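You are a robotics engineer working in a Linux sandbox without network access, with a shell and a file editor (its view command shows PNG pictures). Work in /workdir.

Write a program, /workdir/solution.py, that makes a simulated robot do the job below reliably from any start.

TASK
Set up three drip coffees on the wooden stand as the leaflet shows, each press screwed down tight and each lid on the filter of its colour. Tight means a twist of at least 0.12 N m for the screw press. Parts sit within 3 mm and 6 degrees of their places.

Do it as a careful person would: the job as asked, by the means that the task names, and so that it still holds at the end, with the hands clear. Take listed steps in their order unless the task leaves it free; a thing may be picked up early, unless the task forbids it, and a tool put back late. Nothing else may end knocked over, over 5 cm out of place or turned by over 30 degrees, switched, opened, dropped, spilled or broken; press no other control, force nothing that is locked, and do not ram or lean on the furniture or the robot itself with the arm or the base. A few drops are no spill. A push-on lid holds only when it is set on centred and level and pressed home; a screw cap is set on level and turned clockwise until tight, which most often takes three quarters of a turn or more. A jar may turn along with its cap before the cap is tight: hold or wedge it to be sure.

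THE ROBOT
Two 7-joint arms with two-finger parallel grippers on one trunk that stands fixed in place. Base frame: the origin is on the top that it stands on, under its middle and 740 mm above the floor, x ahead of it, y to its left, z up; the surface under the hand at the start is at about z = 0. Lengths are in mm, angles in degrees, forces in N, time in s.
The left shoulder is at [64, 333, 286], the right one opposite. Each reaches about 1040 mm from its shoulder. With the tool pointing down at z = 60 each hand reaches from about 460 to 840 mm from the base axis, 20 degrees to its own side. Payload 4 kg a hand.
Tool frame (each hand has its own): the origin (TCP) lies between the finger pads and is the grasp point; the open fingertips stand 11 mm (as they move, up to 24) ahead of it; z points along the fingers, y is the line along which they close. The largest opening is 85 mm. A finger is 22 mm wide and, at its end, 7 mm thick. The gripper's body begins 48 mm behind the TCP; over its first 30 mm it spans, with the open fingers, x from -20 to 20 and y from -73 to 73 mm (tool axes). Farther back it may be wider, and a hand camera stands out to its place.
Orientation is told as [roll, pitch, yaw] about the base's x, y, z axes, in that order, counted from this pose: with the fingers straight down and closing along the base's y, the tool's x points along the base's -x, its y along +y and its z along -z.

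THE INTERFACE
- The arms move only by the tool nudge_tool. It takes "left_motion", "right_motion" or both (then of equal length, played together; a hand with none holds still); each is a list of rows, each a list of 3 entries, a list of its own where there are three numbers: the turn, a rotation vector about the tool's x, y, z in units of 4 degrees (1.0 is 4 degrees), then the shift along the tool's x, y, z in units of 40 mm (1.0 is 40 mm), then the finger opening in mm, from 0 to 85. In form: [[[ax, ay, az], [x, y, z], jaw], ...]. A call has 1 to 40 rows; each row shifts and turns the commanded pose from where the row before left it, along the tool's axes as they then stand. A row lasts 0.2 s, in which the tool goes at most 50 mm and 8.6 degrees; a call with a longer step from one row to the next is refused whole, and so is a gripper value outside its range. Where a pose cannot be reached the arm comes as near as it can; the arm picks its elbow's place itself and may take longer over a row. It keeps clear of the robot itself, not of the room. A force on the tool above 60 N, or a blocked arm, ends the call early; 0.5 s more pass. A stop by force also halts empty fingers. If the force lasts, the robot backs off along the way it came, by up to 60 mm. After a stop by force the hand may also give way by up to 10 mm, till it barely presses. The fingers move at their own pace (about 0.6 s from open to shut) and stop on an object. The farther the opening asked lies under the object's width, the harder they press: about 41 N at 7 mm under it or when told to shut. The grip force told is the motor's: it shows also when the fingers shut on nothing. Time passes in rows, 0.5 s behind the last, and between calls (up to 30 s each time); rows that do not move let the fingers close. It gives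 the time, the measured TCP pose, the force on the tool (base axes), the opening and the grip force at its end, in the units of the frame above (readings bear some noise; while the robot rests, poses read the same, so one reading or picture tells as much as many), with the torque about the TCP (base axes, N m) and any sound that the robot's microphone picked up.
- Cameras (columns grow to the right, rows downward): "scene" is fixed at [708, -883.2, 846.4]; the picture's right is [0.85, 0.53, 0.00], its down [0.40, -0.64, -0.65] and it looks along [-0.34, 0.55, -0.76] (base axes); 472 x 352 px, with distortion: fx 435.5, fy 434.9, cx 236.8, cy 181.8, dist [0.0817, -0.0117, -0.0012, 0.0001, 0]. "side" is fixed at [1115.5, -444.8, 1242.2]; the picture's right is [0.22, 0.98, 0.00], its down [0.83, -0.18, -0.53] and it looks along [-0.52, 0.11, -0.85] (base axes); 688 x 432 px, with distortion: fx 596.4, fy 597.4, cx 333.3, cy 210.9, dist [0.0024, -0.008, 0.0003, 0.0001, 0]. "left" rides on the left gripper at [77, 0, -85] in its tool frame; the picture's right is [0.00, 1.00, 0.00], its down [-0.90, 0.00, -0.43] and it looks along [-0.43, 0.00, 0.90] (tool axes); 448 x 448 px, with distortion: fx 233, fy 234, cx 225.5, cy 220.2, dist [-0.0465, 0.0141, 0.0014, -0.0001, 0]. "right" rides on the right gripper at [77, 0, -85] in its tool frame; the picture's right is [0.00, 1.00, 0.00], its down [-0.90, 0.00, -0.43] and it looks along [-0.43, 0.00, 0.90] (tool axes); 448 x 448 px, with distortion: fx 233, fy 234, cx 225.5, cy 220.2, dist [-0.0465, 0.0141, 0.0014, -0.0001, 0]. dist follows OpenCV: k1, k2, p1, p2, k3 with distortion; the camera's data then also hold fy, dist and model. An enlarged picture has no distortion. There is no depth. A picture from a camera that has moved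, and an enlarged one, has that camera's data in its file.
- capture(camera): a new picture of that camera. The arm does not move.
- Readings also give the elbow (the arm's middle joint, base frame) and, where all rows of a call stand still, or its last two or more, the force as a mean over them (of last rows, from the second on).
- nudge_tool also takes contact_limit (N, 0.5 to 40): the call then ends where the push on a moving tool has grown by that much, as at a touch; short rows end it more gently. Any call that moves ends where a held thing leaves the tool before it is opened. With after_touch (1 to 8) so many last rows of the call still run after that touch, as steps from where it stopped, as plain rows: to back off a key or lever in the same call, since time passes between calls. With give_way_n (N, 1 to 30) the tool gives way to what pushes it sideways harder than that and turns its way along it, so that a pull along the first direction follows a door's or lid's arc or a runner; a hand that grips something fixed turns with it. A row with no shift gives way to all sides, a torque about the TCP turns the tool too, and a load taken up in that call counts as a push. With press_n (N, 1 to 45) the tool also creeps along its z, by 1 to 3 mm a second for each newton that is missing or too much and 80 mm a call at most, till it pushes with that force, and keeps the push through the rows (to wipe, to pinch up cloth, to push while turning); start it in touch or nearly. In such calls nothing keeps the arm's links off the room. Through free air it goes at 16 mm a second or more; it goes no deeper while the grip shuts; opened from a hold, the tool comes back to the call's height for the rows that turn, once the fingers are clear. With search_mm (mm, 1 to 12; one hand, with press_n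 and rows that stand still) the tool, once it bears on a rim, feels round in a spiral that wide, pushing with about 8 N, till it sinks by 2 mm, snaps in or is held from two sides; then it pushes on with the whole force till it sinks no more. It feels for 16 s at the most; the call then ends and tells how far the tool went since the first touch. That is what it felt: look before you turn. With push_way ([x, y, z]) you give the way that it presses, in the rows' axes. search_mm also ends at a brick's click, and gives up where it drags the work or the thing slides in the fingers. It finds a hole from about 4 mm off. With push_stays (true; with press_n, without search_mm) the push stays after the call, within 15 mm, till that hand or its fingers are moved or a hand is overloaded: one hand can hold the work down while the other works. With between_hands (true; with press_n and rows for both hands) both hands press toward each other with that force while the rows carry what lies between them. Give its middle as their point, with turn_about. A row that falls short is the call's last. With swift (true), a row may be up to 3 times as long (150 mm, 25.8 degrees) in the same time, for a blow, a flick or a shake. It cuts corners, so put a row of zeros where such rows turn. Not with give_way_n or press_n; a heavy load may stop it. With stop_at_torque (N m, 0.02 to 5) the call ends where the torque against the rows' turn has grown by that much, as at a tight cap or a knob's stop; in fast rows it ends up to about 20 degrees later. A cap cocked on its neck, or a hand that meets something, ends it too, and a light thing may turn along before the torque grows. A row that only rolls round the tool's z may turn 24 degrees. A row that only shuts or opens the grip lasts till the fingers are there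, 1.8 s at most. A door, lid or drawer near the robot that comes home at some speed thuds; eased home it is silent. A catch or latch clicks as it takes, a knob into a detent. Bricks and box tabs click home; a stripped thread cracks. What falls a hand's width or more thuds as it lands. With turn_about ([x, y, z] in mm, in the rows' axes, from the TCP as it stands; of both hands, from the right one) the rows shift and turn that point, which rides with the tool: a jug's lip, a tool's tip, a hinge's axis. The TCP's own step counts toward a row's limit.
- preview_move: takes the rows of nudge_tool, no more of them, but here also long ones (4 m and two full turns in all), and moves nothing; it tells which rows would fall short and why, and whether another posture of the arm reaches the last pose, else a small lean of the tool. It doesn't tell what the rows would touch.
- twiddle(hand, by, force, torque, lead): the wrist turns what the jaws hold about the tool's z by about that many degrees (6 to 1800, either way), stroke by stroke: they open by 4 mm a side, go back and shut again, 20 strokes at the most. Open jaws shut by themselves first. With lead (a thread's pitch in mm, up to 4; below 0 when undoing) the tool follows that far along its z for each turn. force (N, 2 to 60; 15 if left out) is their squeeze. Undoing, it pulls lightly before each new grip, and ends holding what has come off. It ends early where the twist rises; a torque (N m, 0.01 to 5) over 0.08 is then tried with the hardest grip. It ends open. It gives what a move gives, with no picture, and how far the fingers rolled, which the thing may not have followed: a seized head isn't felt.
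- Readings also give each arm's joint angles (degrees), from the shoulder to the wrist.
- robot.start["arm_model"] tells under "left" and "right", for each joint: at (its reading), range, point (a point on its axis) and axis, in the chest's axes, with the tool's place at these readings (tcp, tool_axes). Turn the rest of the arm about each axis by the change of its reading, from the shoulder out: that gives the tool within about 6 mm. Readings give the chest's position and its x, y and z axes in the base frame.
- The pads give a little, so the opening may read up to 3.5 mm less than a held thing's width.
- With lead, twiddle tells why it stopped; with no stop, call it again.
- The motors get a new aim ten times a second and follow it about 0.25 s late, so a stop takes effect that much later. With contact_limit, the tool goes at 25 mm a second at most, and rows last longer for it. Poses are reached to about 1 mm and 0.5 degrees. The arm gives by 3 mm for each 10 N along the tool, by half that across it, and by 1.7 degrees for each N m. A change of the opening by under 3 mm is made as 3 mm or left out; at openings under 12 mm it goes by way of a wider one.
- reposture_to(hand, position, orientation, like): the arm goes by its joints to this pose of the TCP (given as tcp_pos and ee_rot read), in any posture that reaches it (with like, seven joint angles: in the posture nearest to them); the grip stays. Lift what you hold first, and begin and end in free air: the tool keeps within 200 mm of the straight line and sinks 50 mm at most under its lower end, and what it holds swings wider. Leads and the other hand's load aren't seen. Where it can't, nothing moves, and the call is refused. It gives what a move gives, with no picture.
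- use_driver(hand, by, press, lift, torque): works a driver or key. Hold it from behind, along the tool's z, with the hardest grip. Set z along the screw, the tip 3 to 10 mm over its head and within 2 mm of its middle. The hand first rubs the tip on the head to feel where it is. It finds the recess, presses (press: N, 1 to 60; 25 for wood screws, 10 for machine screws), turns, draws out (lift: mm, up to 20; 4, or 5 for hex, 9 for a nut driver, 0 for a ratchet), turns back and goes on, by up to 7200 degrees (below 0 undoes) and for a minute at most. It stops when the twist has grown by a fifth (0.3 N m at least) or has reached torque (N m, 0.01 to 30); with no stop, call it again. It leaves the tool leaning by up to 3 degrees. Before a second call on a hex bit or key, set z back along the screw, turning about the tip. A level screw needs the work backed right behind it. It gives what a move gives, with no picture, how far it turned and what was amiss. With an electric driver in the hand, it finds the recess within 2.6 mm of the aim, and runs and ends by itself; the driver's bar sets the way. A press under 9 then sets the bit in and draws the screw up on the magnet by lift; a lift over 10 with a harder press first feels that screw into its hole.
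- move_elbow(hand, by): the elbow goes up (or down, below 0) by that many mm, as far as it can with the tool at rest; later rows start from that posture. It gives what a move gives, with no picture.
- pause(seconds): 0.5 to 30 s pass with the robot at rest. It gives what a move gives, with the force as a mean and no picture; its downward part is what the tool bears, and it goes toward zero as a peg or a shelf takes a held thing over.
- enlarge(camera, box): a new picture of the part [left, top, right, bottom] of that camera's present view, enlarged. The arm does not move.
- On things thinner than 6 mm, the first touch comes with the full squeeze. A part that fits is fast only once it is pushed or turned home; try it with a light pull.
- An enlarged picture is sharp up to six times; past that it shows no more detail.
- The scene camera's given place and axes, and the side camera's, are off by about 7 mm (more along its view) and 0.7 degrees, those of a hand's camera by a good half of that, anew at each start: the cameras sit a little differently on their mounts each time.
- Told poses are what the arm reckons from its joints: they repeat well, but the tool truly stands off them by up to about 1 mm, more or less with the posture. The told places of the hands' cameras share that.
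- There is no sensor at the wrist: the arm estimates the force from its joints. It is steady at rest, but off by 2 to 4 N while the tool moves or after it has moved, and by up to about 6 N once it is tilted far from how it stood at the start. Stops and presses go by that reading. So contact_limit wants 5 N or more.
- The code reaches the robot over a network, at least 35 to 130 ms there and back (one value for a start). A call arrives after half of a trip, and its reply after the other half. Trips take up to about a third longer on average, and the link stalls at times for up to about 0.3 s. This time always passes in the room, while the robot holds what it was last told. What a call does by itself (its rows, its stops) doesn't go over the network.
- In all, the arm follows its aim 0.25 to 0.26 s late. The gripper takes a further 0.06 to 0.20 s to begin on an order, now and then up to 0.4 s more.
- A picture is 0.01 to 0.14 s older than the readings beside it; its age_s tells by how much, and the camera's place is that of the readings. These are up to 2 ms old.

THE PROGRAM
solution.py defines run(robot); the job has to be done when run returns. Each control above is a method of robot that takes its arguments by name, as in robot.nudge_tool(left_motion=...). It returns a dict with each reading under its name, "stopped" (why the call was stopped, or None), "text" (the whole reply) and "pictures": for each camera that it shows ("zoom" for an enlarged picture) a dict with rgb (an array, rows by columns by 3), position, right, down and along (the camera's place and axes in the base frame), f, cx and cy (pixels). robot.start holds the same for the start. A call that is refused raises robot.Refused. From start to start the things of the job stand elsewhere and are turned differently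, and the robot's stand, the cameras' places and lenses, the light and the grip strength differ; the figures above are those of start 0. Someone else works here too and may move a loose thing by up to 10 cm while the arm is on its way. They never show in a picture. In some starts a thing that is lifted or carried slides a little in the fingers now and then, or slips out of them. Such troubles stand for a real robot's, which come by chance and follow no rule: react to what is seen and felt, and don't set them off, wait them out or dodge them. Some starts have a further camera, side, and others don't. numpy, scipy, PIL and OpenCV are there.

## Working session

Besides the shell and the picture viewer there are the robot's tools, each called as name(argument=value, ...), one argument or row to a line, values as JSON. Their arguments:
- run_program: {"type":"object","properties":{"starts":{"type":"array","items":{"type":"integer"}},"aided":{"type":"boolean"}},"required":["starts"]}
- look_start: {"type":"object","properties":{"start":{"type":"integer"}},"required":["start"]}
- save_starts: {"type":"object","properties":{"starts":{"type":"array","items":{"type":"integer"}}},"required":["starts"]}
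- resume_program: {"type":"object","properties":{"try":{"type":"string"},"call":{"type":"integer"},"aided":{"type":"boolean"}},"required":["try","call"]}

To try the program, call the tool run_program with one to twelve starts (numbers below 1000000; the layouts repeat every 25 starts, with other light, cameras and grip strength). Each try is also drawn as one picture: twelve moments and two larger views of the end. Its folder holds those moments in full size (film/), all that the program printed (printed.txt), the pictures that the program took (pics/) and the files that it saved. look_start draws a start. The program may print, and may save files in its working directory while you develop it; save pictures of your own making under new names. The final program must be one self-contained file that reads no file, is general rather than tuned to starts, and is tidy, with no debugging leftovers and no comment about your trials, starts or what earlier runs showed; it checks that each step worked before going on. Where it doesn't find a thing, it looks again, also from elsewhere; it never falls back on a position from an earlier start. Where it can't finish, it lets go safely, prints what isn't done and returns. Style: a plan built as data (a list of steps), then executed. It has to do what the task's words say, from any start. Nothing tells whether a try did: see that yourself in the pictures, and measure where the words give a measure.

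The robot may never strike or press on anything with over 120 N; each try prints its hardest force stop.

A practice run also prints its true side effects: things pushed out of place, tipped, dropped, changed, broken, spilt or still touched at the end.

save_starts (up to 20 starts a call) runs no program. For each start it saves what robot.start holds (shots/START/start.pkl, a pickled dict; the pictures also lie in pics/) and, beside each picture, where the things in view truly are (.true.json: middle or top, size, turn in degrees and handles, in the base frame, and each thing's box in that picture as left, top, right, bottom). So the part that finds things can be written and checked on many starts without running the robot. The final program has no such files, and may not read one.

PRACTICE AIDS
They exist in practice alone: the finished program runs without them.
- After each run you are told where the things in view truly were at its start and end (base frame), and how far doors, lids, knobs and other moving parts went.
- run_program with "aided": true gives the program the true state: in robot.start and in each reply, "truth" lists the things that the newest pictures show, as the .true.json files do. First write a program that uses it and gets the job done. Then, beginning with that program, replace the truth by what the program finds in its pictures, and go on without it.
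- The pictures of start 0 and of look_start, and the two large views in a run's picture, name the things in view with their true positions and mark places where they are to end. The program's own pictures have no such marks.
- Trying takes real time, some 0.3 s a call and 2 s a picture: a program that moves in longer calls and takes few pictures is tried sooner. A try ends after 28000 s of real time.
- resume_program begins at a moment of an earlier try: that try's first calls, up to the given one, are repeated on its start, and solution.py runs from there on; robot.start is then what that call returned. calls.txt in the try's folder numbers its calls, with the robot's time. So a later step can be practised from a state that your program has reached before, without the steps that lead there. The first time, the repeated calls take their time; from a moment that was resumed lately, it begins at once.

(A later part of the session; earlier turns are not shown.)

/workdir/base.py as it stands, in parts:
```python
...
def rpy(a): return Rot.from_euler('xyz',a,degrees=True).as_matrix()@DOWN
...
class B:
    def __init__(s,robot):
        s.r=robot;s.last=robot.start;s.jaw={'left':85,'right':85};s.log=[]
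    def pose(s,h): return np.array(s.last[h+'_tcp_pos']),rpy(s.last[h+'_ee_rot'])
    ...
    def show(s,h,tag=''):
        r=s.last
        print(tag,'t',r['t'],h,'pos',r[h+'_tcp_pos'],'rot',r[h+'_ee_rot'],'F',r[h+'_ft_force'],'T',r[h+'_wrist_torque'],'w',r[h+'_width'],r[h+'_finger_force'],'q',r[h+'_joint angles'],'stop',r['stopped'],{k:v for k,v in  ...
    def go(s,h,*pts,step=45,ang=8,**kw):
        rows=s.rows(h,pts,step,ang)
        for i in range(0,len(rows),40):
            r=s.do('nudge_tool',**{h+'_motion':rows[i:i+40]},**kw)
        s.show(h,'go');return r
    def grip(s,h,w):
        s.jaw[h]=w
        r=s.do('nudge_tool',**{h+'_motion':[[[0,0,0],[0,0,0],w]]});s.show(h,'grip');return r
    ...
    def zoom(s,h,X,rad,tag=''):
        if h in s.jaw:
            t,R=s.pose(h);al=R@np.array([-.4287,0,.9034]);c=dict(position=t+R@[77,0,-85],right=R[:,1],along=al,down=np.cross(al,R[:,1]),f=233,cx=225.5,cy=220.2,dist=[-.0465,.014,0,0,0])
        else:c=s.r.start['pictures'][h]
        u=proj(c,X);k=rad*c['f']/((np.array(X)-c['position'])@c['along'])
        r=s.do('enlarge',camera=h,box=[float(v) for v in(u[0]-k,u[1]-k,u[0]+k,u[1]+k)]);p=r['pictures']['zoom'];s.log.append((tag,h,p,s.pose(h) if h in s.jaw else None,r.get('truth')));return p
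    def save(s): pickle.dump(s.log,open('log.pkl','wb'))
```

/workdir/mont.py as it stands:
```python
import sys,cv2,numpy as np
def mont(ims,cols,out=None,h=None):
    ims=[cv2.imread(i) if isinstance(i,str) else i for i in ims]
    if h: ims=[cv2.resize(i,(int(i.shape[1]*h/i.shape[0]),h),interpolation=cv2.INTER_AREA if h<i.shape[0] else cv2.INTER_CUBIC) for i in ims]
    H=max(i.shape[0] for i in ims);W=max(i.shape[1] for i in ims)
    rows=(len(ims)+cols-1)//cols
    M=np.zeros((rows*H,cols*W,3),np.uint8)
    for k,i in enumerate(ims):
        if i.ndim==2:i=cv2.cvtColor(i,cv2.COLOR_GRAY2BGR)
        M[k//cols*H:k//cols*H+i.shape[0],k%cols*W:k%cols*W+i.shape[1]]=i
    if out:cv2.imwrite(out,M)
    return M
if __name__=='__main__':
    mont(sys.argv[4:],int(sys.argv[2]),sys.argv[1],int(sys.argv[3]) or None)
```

View /workdir/tmp/a.png

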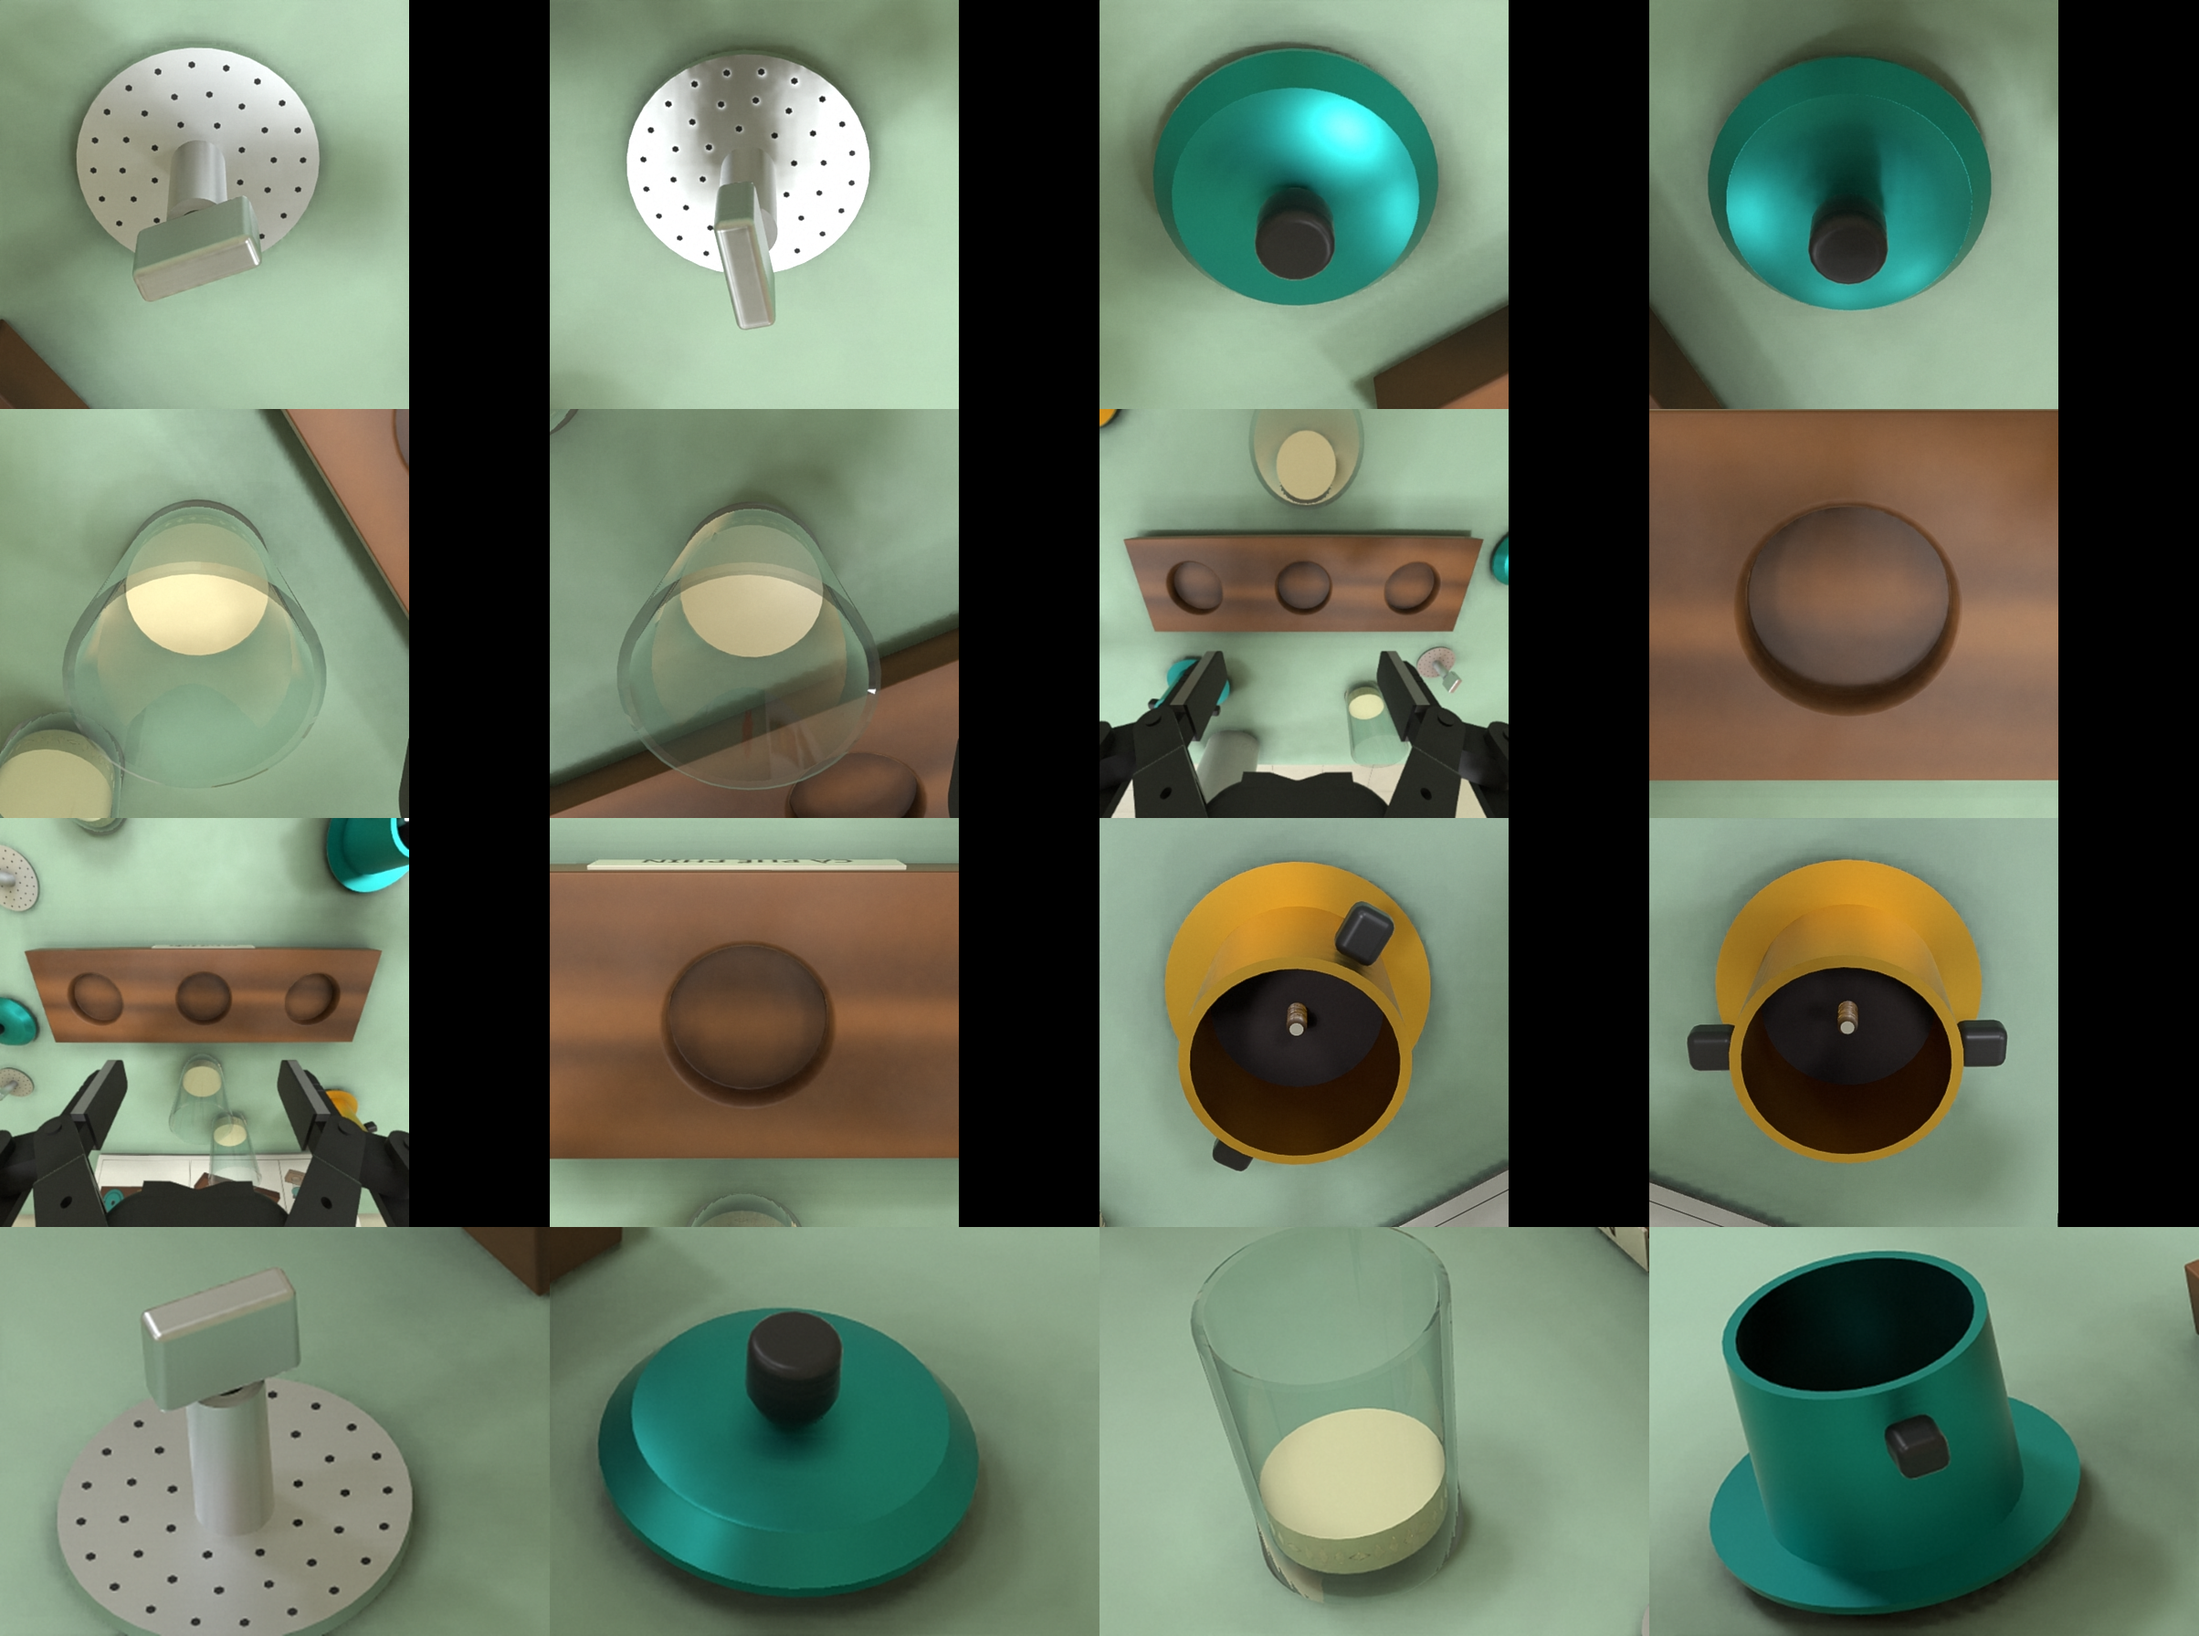

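```bash
cd /workdir; sed -i 's/        print(tag,/        s.lines.append(" ".join(str(x) for x in (tag,/; s/,list(r.get(.pictures.,{})))$/,)))/; s/s.log=\[\]/s.log=[];s.lines=[]/; s/def save(s): pickle.dump(s.log,open(.log.pkl.,.wb.))/def save(s): pickle.dump(s.log,open("log.pkl","wb"));open("lines.txt","w").write("\\n".join(s.lines))/' base.py
cat > exp.py <<'E'
def run(robot):
    b=B(robot);h='right'
    b.go('left',([300,150,300],rpy([0,0,60])))
    b.go(h,([400,-450,300],rpy([0,0,90])),([400,-450,300],rpy([0,0,160])))
    b.zoom(h,b.pose(h)[0],75,'fingers')
    def views(h,nm,X,rad,yaws,zs):
        X=np.array(X,float)
        for z in zs:
          for yaw in yaws:
            if yaw==yaws[0]: b.go(h,([X[0],X[1],200],rpy([0,0,yaw])))
            b.go(h,([X[0],X[1],z],rpy([0,0,yaw])))
            b.zoom(h,X,rad,nm)
          yaws=yaws[::-1]
        b.go(h,([X[0],X[1],200],rpy([0,0,yaw])))
    views(h,'press',[409,-414,23],40,(60,150,240,300),(70,130))
    views(h,'lid',[552,-350,17],45,(60,150,240,300),(60,120))
    views(h,'glass',[439,-130,43],70,(80,170,260,330),(115,170))
    views(h,'slot',[360,-206,22],45,(80,170,260,330),(120,170))
    C=robot.start['pictures']['scene']['position']
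    def present(h,nm,X,z,yaw,rad,w):
        b.go(h,([X[0],X[1],200],rpy([0,0,yaw])),([X[0],X[1],z+40],rpy([0,0,yaw])))
        b.go(h,([X[0],X[1],z],rpy([0,0,yaw])),step=10)
        b.grip(h,w)
        b.go(h,([X[0],X[1],200],rpy([0,0,yaw])))
        t=b.pose(h)[0];b.zoom(h,t+[0,0,-z/2],rad,nm+'_held')
        P=np.array([470,-500,300.])
        b.go(h,(P,rpy([0,0,yaw])),(P,rpy([0,0,180])))
        for roll in (36,65):
            b.go(h,(P,Rot.from_euler('x',-roll,degrees=True).as_matrix()@rpy([0,0,180])))
            t,R=b.pose(h);b.zoom('scene',t+R[:,2]*z/3,rad,nm+'_side')
            if nm=='press' and roll==36:
                b.zoom('scene',t-R[:,2]*90,150,'hand')
                b.go(h,(P,Rot.from_euler('x',-roll,degrees=True).as_matrix()@rpy([0,0,90])));b.zoom('scene',t-R[:,2]*90,150,'hand');b.zoom('scene',t,50,'hand')
        b.go(h,(P,rpy([0,0,180])),([X[0],X[1],200],rpy([0,0,yaw])),([X[0],X[1],z+20],rpy([0,0,yaw])))
        b.go(h,([X[0],X[1],z],rpy([0,0,yaw])),step=10)
        b.grip(h,85)
        b.go(h,([X[0],X[1],200],rpy([0,0,yaw])))
    present(h,'press',[409,-414],42,211,40,0)
    present(h,'lid',[552,-350],32,180,40,0)
    b.go(h,([400,-450,300],rpy([0,0,160])))
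    h='left'
    views(h,'filter',[359,57,30],62,(10,100,190,260),(100,150))
    b.go(h,([359,57,200],rpy([0,0,161])),([359,57,45],rpy([0,0,161])))
    b.grip(h,0);b.go(h,([359,57,200],rpy([0,0,161])));b.zoom(h,[359,57,180],65,'filter_held')
    b.go('right',([300,-600,300],rpy([0,0,160])))
    P=np.array([400,-250,300.])
    b.go(h,(P,rpy([0,0,180])))
    for roll in (25,55):
        b.go(h,(P,Rot.from_euler('x',-roll,degrees=True).as_matrix()@rpy([0,0,180])))
        t,R=b.pose(h);b.zoom('scene',t+R[:,2]*15,60,'filter_side')
    b.save()
E
cat base.py exp.py > solution.py
```

```text
(no output)
```

run_program(
  starts=[2],
  aided=true,
)

```text
start 2: the program crashed; ended at 7 s after 3 calls; force stops 0; side effects: none; picture: runs/005_start2/film.png
truly, at the start (base frame, mm): coffee stand middle [360.0, -206.0, 11.0], turned -45.0 degrees; milk glass middle [439.0, -130.0, 43.0], turned -134.0 degrees; red drip filter middle [150.0, 98.0, 30.0], turned 29.0 degrees; red filter lid middle [800.0, -186.0, 17.0], turned 61.0 degrees; milk glass middle [483.0, -29.0, 43.0], turned 123.0 degrees; gold drip filter middle [359.0, 57.0, 30.0], turned -19.0 degrees; gold filter lid middle [578.0, -478.0, 17.0], turned -93.0 degrees; milk glass middle [300.0, -389.0, 43.0], turned -118.0 degrees; teal drip filter middle [151.0, -203.0, 30.0], turned 128.0 degrees; teal filter lid middle [552.0, -350.0, 17.0], turned 128.0 degrees; screw press middle [409.0, -414.0, 23.0], turned 31.0 degrees; screw press middle [647.0, -305.0, 23.0], turned -13.0 degrees; screw press middle [742.0, -426.0, 23.0], turned 116.0 degrees; leaflet middle [615.0, 87.0, 133.0], turned -45.0 degrees
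truly, at the end (base frame, mm): coffee stand middle [360.0, -206.0, 11.0], turned -45.0 degrees; milk glass middle [439.0, -130.0, 43.0], turned -134.0 degrees; red drip filter middle [150.0, 98.0, 30.0], turned 29.0 degrees; red filter lid middle [800.0, -186.0, 17.0], turned 61.0 degrees; milk glass middle [483.0, -29.0, 43.0], turned 123.0 degrees; gold drip filter middle [359.0, 57.0, 30.0], turned -19.0 degrees; gold filter lid middle [578.0, -478.0, 17.0], turned -93.0 degrees; milk glass middle [300.0, -389.0, 43.0], turned -118.0 degrees; teal drip filter middle [151.0, -203.0, 30.0], turned 128.0 degrees; teal filter lid middle [552.0, -350.0, 17.0], turned 128.0 degrees; screw press middle [409.0, -414.0, 23.0], turned 31.0 degrees; screw press middle [647.0, -305.0, 23.0], turned -13.0 degrees; screw press middle [742.0, -426.0, 23.0], turned 116.0 degrees; leaflet middle [615.0, 87.0, 133.0], turned -45.0 degrees
Traceback (most recent call last):
  File "solution.py", line 57, in run
    b.zoom(h,b.pose(h)[0],75,'fingers')
    ~~~~~~^^^^^^^^^^^^^^^^^^^^^^^^^^^^^
  File "solution.py", line 51, in zoom
    r=s.do('enlarge',camera=h,box=[float(v) for v in(u[0]-k,u[1]-k,u[0]+k,u[1]+k)]);p=r['pictures']['zoom'];s.log.append((tag,h,p,s.pose(h) if h in s.jaw else None,r.get('truth')));return p
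  File "solution.py", line 30, in do
    t=time.time();r=getattr(s.r,name)(**kw)
                    ~~~~~~~~~~~~~~~~~^^^^^^
Refused: 449.3528765794323 is not a number from 0 to 448
```

```bash
cd /workdir; d=$(ls -d runs/* | tail -1); grep -v 'stop None' $d/lines.txt | cut -c1-300; grep -A1 grip $d/lines.txt | cut -c1-200; python3 - <<E
import pickle,cv2
from mont import mont
L=pickle.load(open('$d/log.pkl','rb'))
ims=[l[2]['rgb'][...,::-1].copy() for l in L if '_' in l[0] or l[0] in('hand','fingers')]
mont(ims,4,'tmp/a.png')
E
```

```text
grep: runs/005_start2/lines.txt: No such file or directory
grep: runs/005_start2/lines.txt: No such file or directory
Traceback (most recent call last):
  File "<stdin>", line 3, in <module>
FileNotFoundError: [Errno 2] No such file or directory: 'runs/005_start2/log.pkl'
```

View /workdir/tmp/a.png

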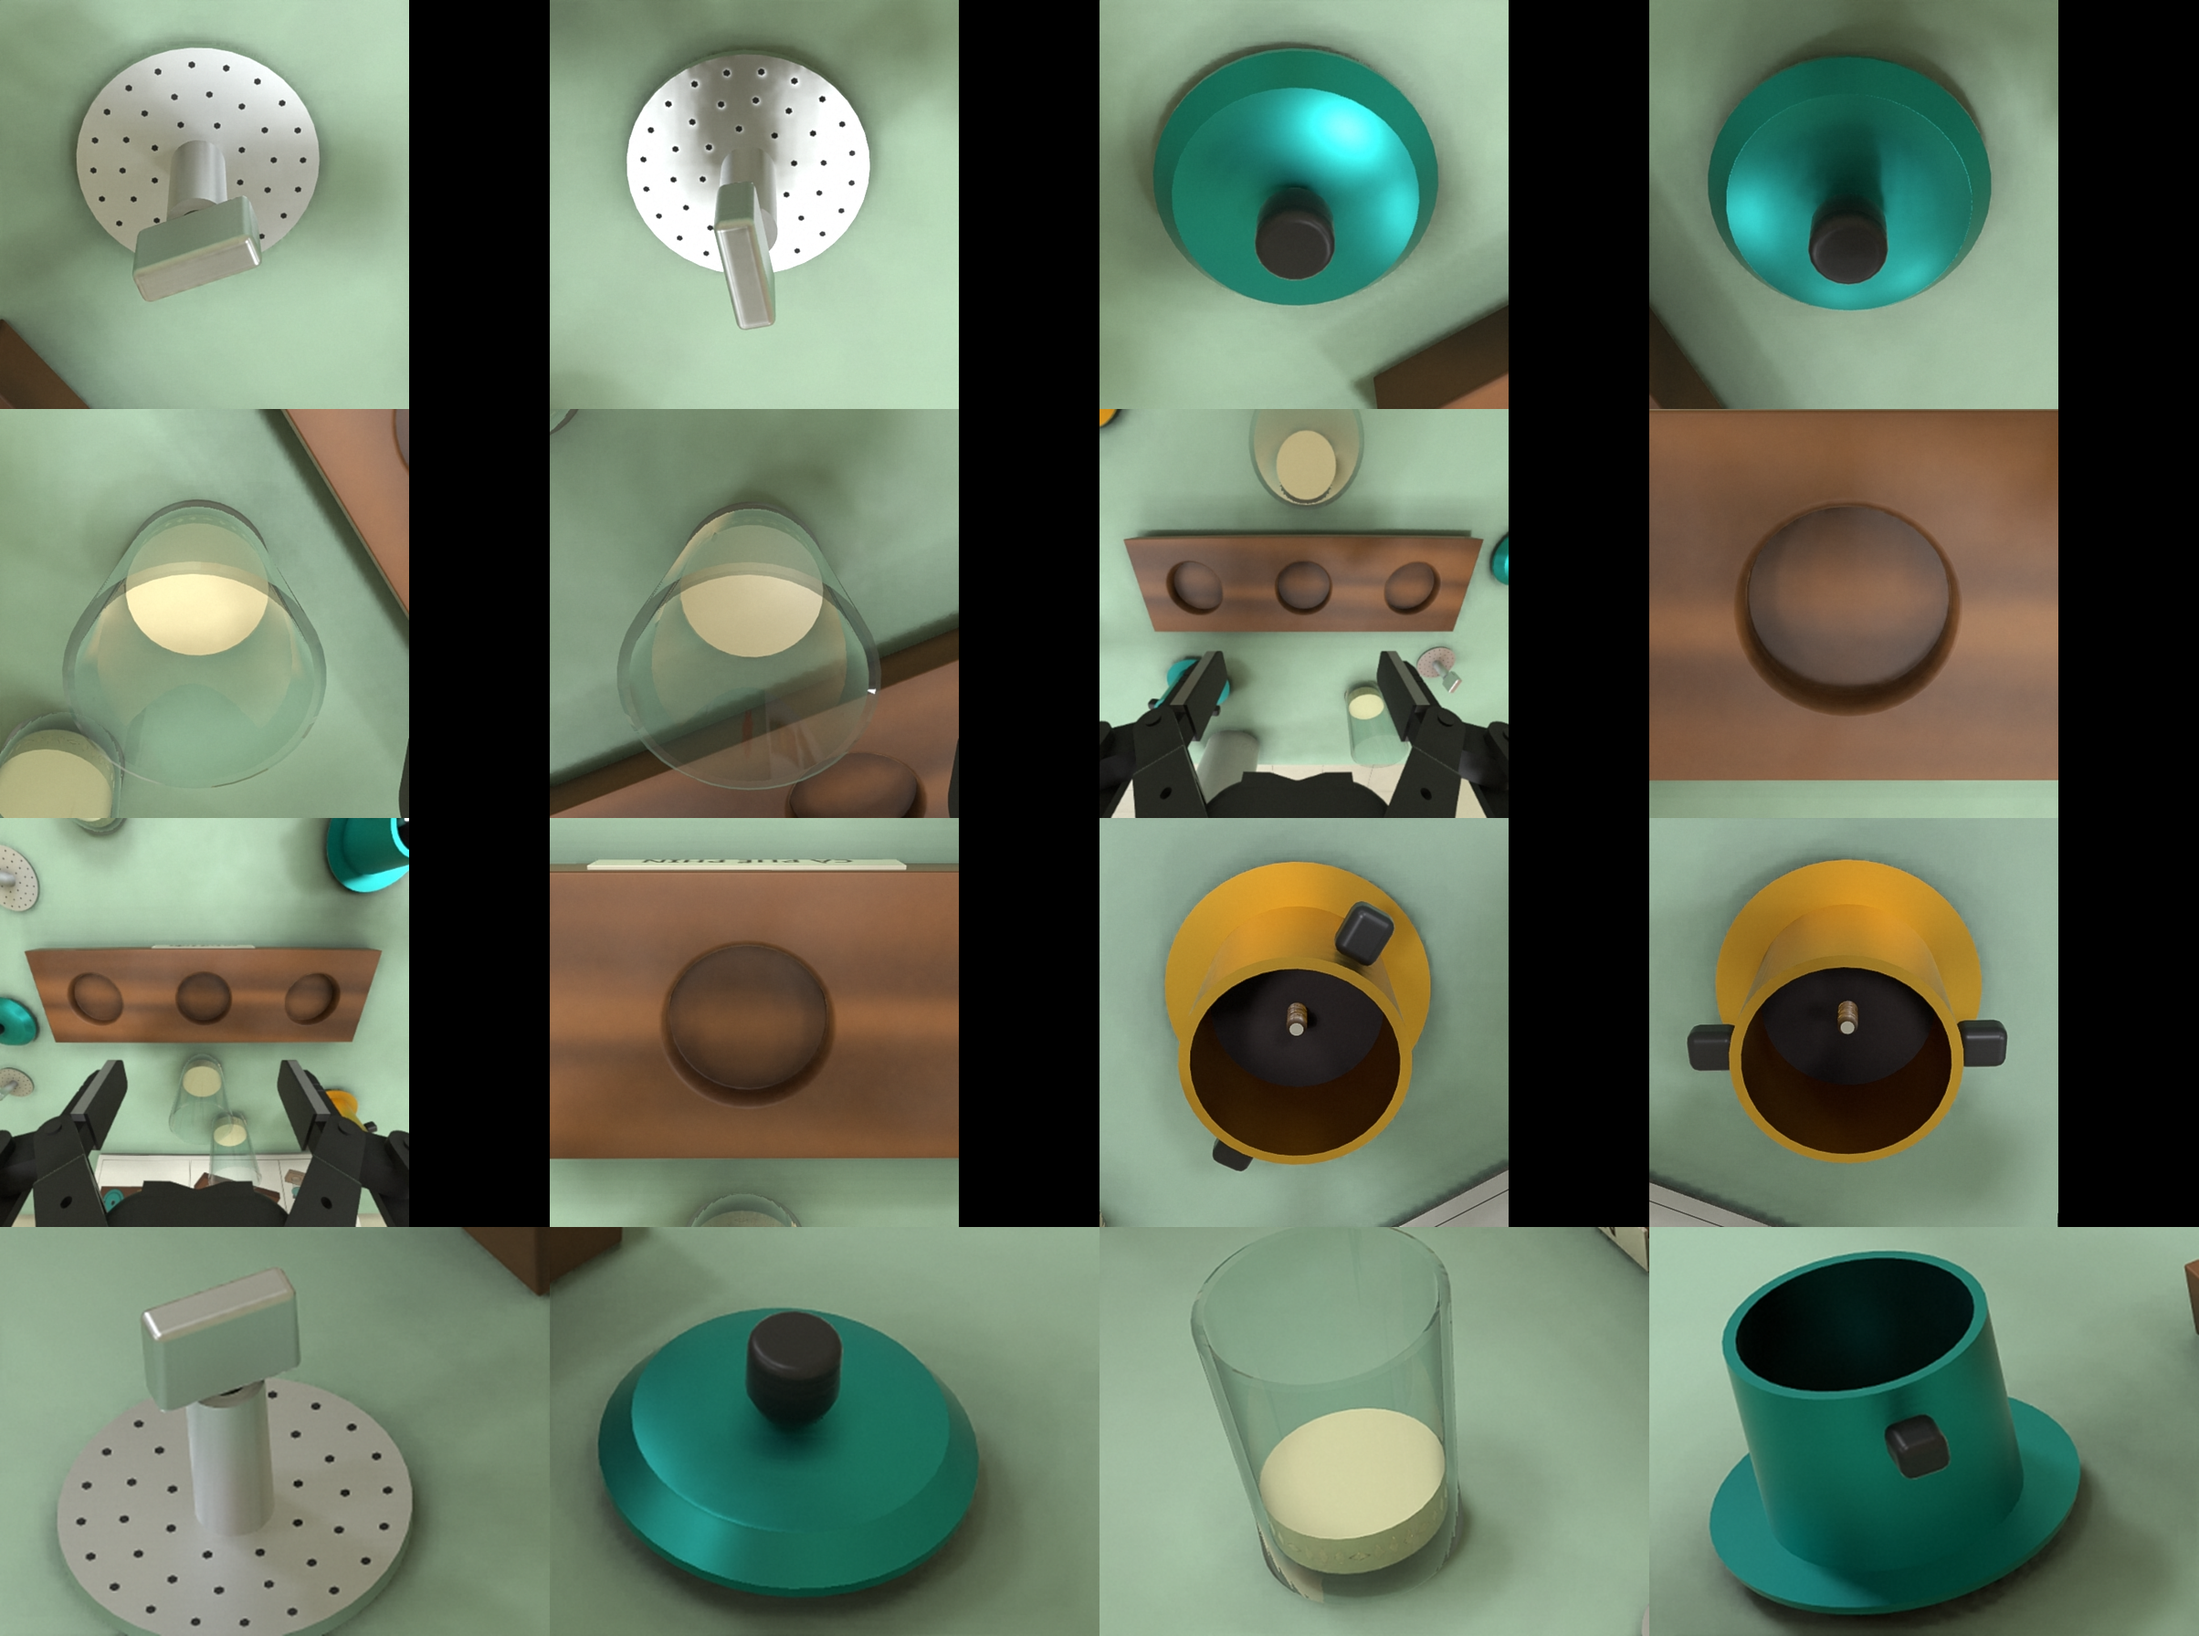

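```bash
cd /workdir; python3 - <<'E'
s=open('base.py').read()
s=s.replace("box=[float(v) for v in(u[0]-k,u[1]-k,u[0]+k,u[1]+k)]","box=[float(v) for v in np.clip((u[0]-k,u[1]-k,u[0]+k,u[1]+k),0,s.r.start['pictures'][h]['rgb'].shape[1::-1]*2)]")
open('base.py','w').write(s)
E
cat base.py exp.py > solution.py; rm tmp/a.png
```

```text
(no output)
```

run_program(
  starts=[2],
  aided=true,
)

```text
start 2: the program ran to its end; ended at 193 s after 141 calls; force stops 0; side effects: drip cup2 is still touched; picture: runs/006_start2/film.png
truly, at the start (base frame, mm): coffee stand middle [360.0, -206.0, 11.0], turned -45.0 degrees; milk glass middle [439.0, -130.0, 43.0], turned -134.0 degrees; red drip filter middle [150.0, 98.0, 30.0], turned 29.0 degrees; red filter lid middle [800.0, -186.0, 17.0], turned 61.0 degrees; milk glass middle [483.0, -29.0, 43.0], turned 123.0 degrees; gold drip filter middle [359.0, 57.0, 30.0], turned -19.0 degrees; gold filter lid middle [578.0, -478.0, 17.0], turned -93.0 degrees; milk glass middle [300.0, -389.0, 43.0], turned -118.0 degrees; teal drip filter middle [151.0, -203.0, 30.0], turned 128.0 degrees; teal filter lid middle [552.0, -350.0, 17.0], turned 128.0 degrees; screw press middle [409.0, -414.0, 23.0], turned 31.0 degrees; screw press middle [647.0, -305.0, 23.0], turned -13.0 degrees; screw press middle [742.0, -426.0, 23.0], turned 116.0 degrees; leaflet middle [615.0, 87.0, 133.0], turned -45.0 degrees
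truly, at the end (base frame, mm): coffee stand middle [360.0, -206.0, 11.0], turned -45.0 degrees; milk glass middle [439.0, -130.0, 43.0], turned -134.0 degrees; red drip filter middle [150.0, 98.0, 30.0], turned 29.0 degrees; red filter lid middle [800.0, -186.0, 17.0], turned 61.0 degrees; milk glass middle [483.0, -29.0, 43.0], turned 123.0 degrees; gold drip filter middle [401.0, -262.0, 291.0], turned 0.0 degrees; gold filter lid middle [578.0, -478.0, 17.0], turned -93.0 degrees; milk glass middle [300.0, -389.0, 43.0], turned -118.0 degrees; teal drip filter middle [151.0, -203.0, 30.0], turned 128.0 degrees; teal filter lid middle [551.0, -349.0, 17.0], turned 126.0 degrees; screw press middle [409.0, -414.0, 23.0], turned 31.0 degrees; screw press middle [647.0, -305.0, 23.0], turned -13.0 degrees; screw press middle [742.0, -426.0, 23.0], turned 116.0 degrees; leaflet middle [615.0, 87.0, 133.0], turned -45.0 degrees
```

```bash
cd /workdir; d=$(ls -d runs/* | tail -1); grep -v 'stop None' $d/lines.txt | cut -c1-300; grep -A1 grip $d/lines.txt | cut -c1-200; python3 - <<E
import pickle,cv2
from mont import mont
L=pickle.load(open('$d/log.pkl','rb'))
ims=[l[2]['rgb'][...,::-1].copy() for l in L if '_' in l[0] or l[0] in('hand','fingers')]
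mont(ims,4,'tmp/a.png')
E
```

```text
grip t 107.2 right pos [408.9, -413.6, 41.6] rot [0.0, 0.0, -149.2] F [2.2, 0.6, -0.2] T [-0.05, 0.2, 0.12] w 11.6 30.0 q [-27.0, 34.9, -18.3, 122.2, 24.1, 26.2, 20.8] stop None {}
go t 109.3 right pos [409.4, -414.2, 199.7] rot [-0.2, -0.1, -148.7] F [-0.3, -0.3, 1.3] T [0.03, 0.09, 0.02] w 11.6 30.0 q [-37.2, 17.1, -29.4, 110.5, 10.0, 55.1, 34.4] stop None {}
--
grip t 126.6 right pos [409.6, -413.7, 41.7] rot [-0.2, 0.0, -148.7] F [1.7, 0.5, 0.2] T [-0.11, 0.18, 0.09] w 85.3 0.1 q [-26.6, 34.9, -17.5, 122.0, 22.6, 26.3, 22.8] stop None {}
go t 128.0 right pos [408.5, -414.3, 199.6] rot [0.1, -0.2, -149.3] F [1.2, 1.2, -1.0] T [-0.17, 0.18, 0.09] w 85.3 0.1 q [-37.0, 16.9, -29.3, 110.7, 10.2, 54.9, 33.5] stop None {}
--
grip t 133.2 right pos [555.8, -351.3, 43.3] rot [0.1, 0.7, -179.9] F [1.0, 1.0, 18.0] T [-0.11, 0.12, -0.11] w 15.7 29.6 q [-10.6, 44.3, -12.7, 96.0, 13.8, 40.5, -8.9] stop None {}
go t 135.3 right pos [548.2, -349.4, 186.9] rot [-0.4, -0.5, -179.9] F [1.2, 0.9, -1.3] T [-0.02, 0.17, 0.09] w 15.7 30.1 q [-13.8, 32.2, -17.7, 87.4, 10.1, 62.5, -6.0] stop None {}
--
grip t 148.0 right pos [552.8, -350.2, 43.1] rot [0.1, 0.0, 180.0] F [0.8, 0.9, 0.3] T [0.0, 0.13, 0.02] w 85.3 0.1 q [-10.7, 44.4, -13.1, 95.8, 14.0, 41.4, -9.4] stop None {}
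go t 150.1 right pos [550.9, -349.7, 187.7] rot [-0.3, -0.2, 179.9] F [1.5, 0.7, -0.7] T [0.05, 0.05, -0.11] w 85.3 0.1 q [-12.7, 32.1, -16.0, 87.1, 9.2, 62.3, -5.3] stop None {}
--
grip t 183.2 left pos [359.3, 57.0, 44.9] rot [0.3, -0.1, 161.2] F [-0.1, 1.3, 0.5] T [-0.18, -0.03, 0.11] w 59.7 29.9 q [59.3, 37.5, 24.7, 114.6, -27.9, 33.8, 3.4] stop None {}
go t 184.8 left pos [358.7, 57.1, 200.1] rot [-0.3, 0.0, 161.2] F [1.1, 0.2, -2.4] T [-0.02, 0.01, 0.06] w 59.7 29.8 q [68.7, 21.7, 35.4, 104.4, -14.2, 58.4, -8.9] stop None {}
```

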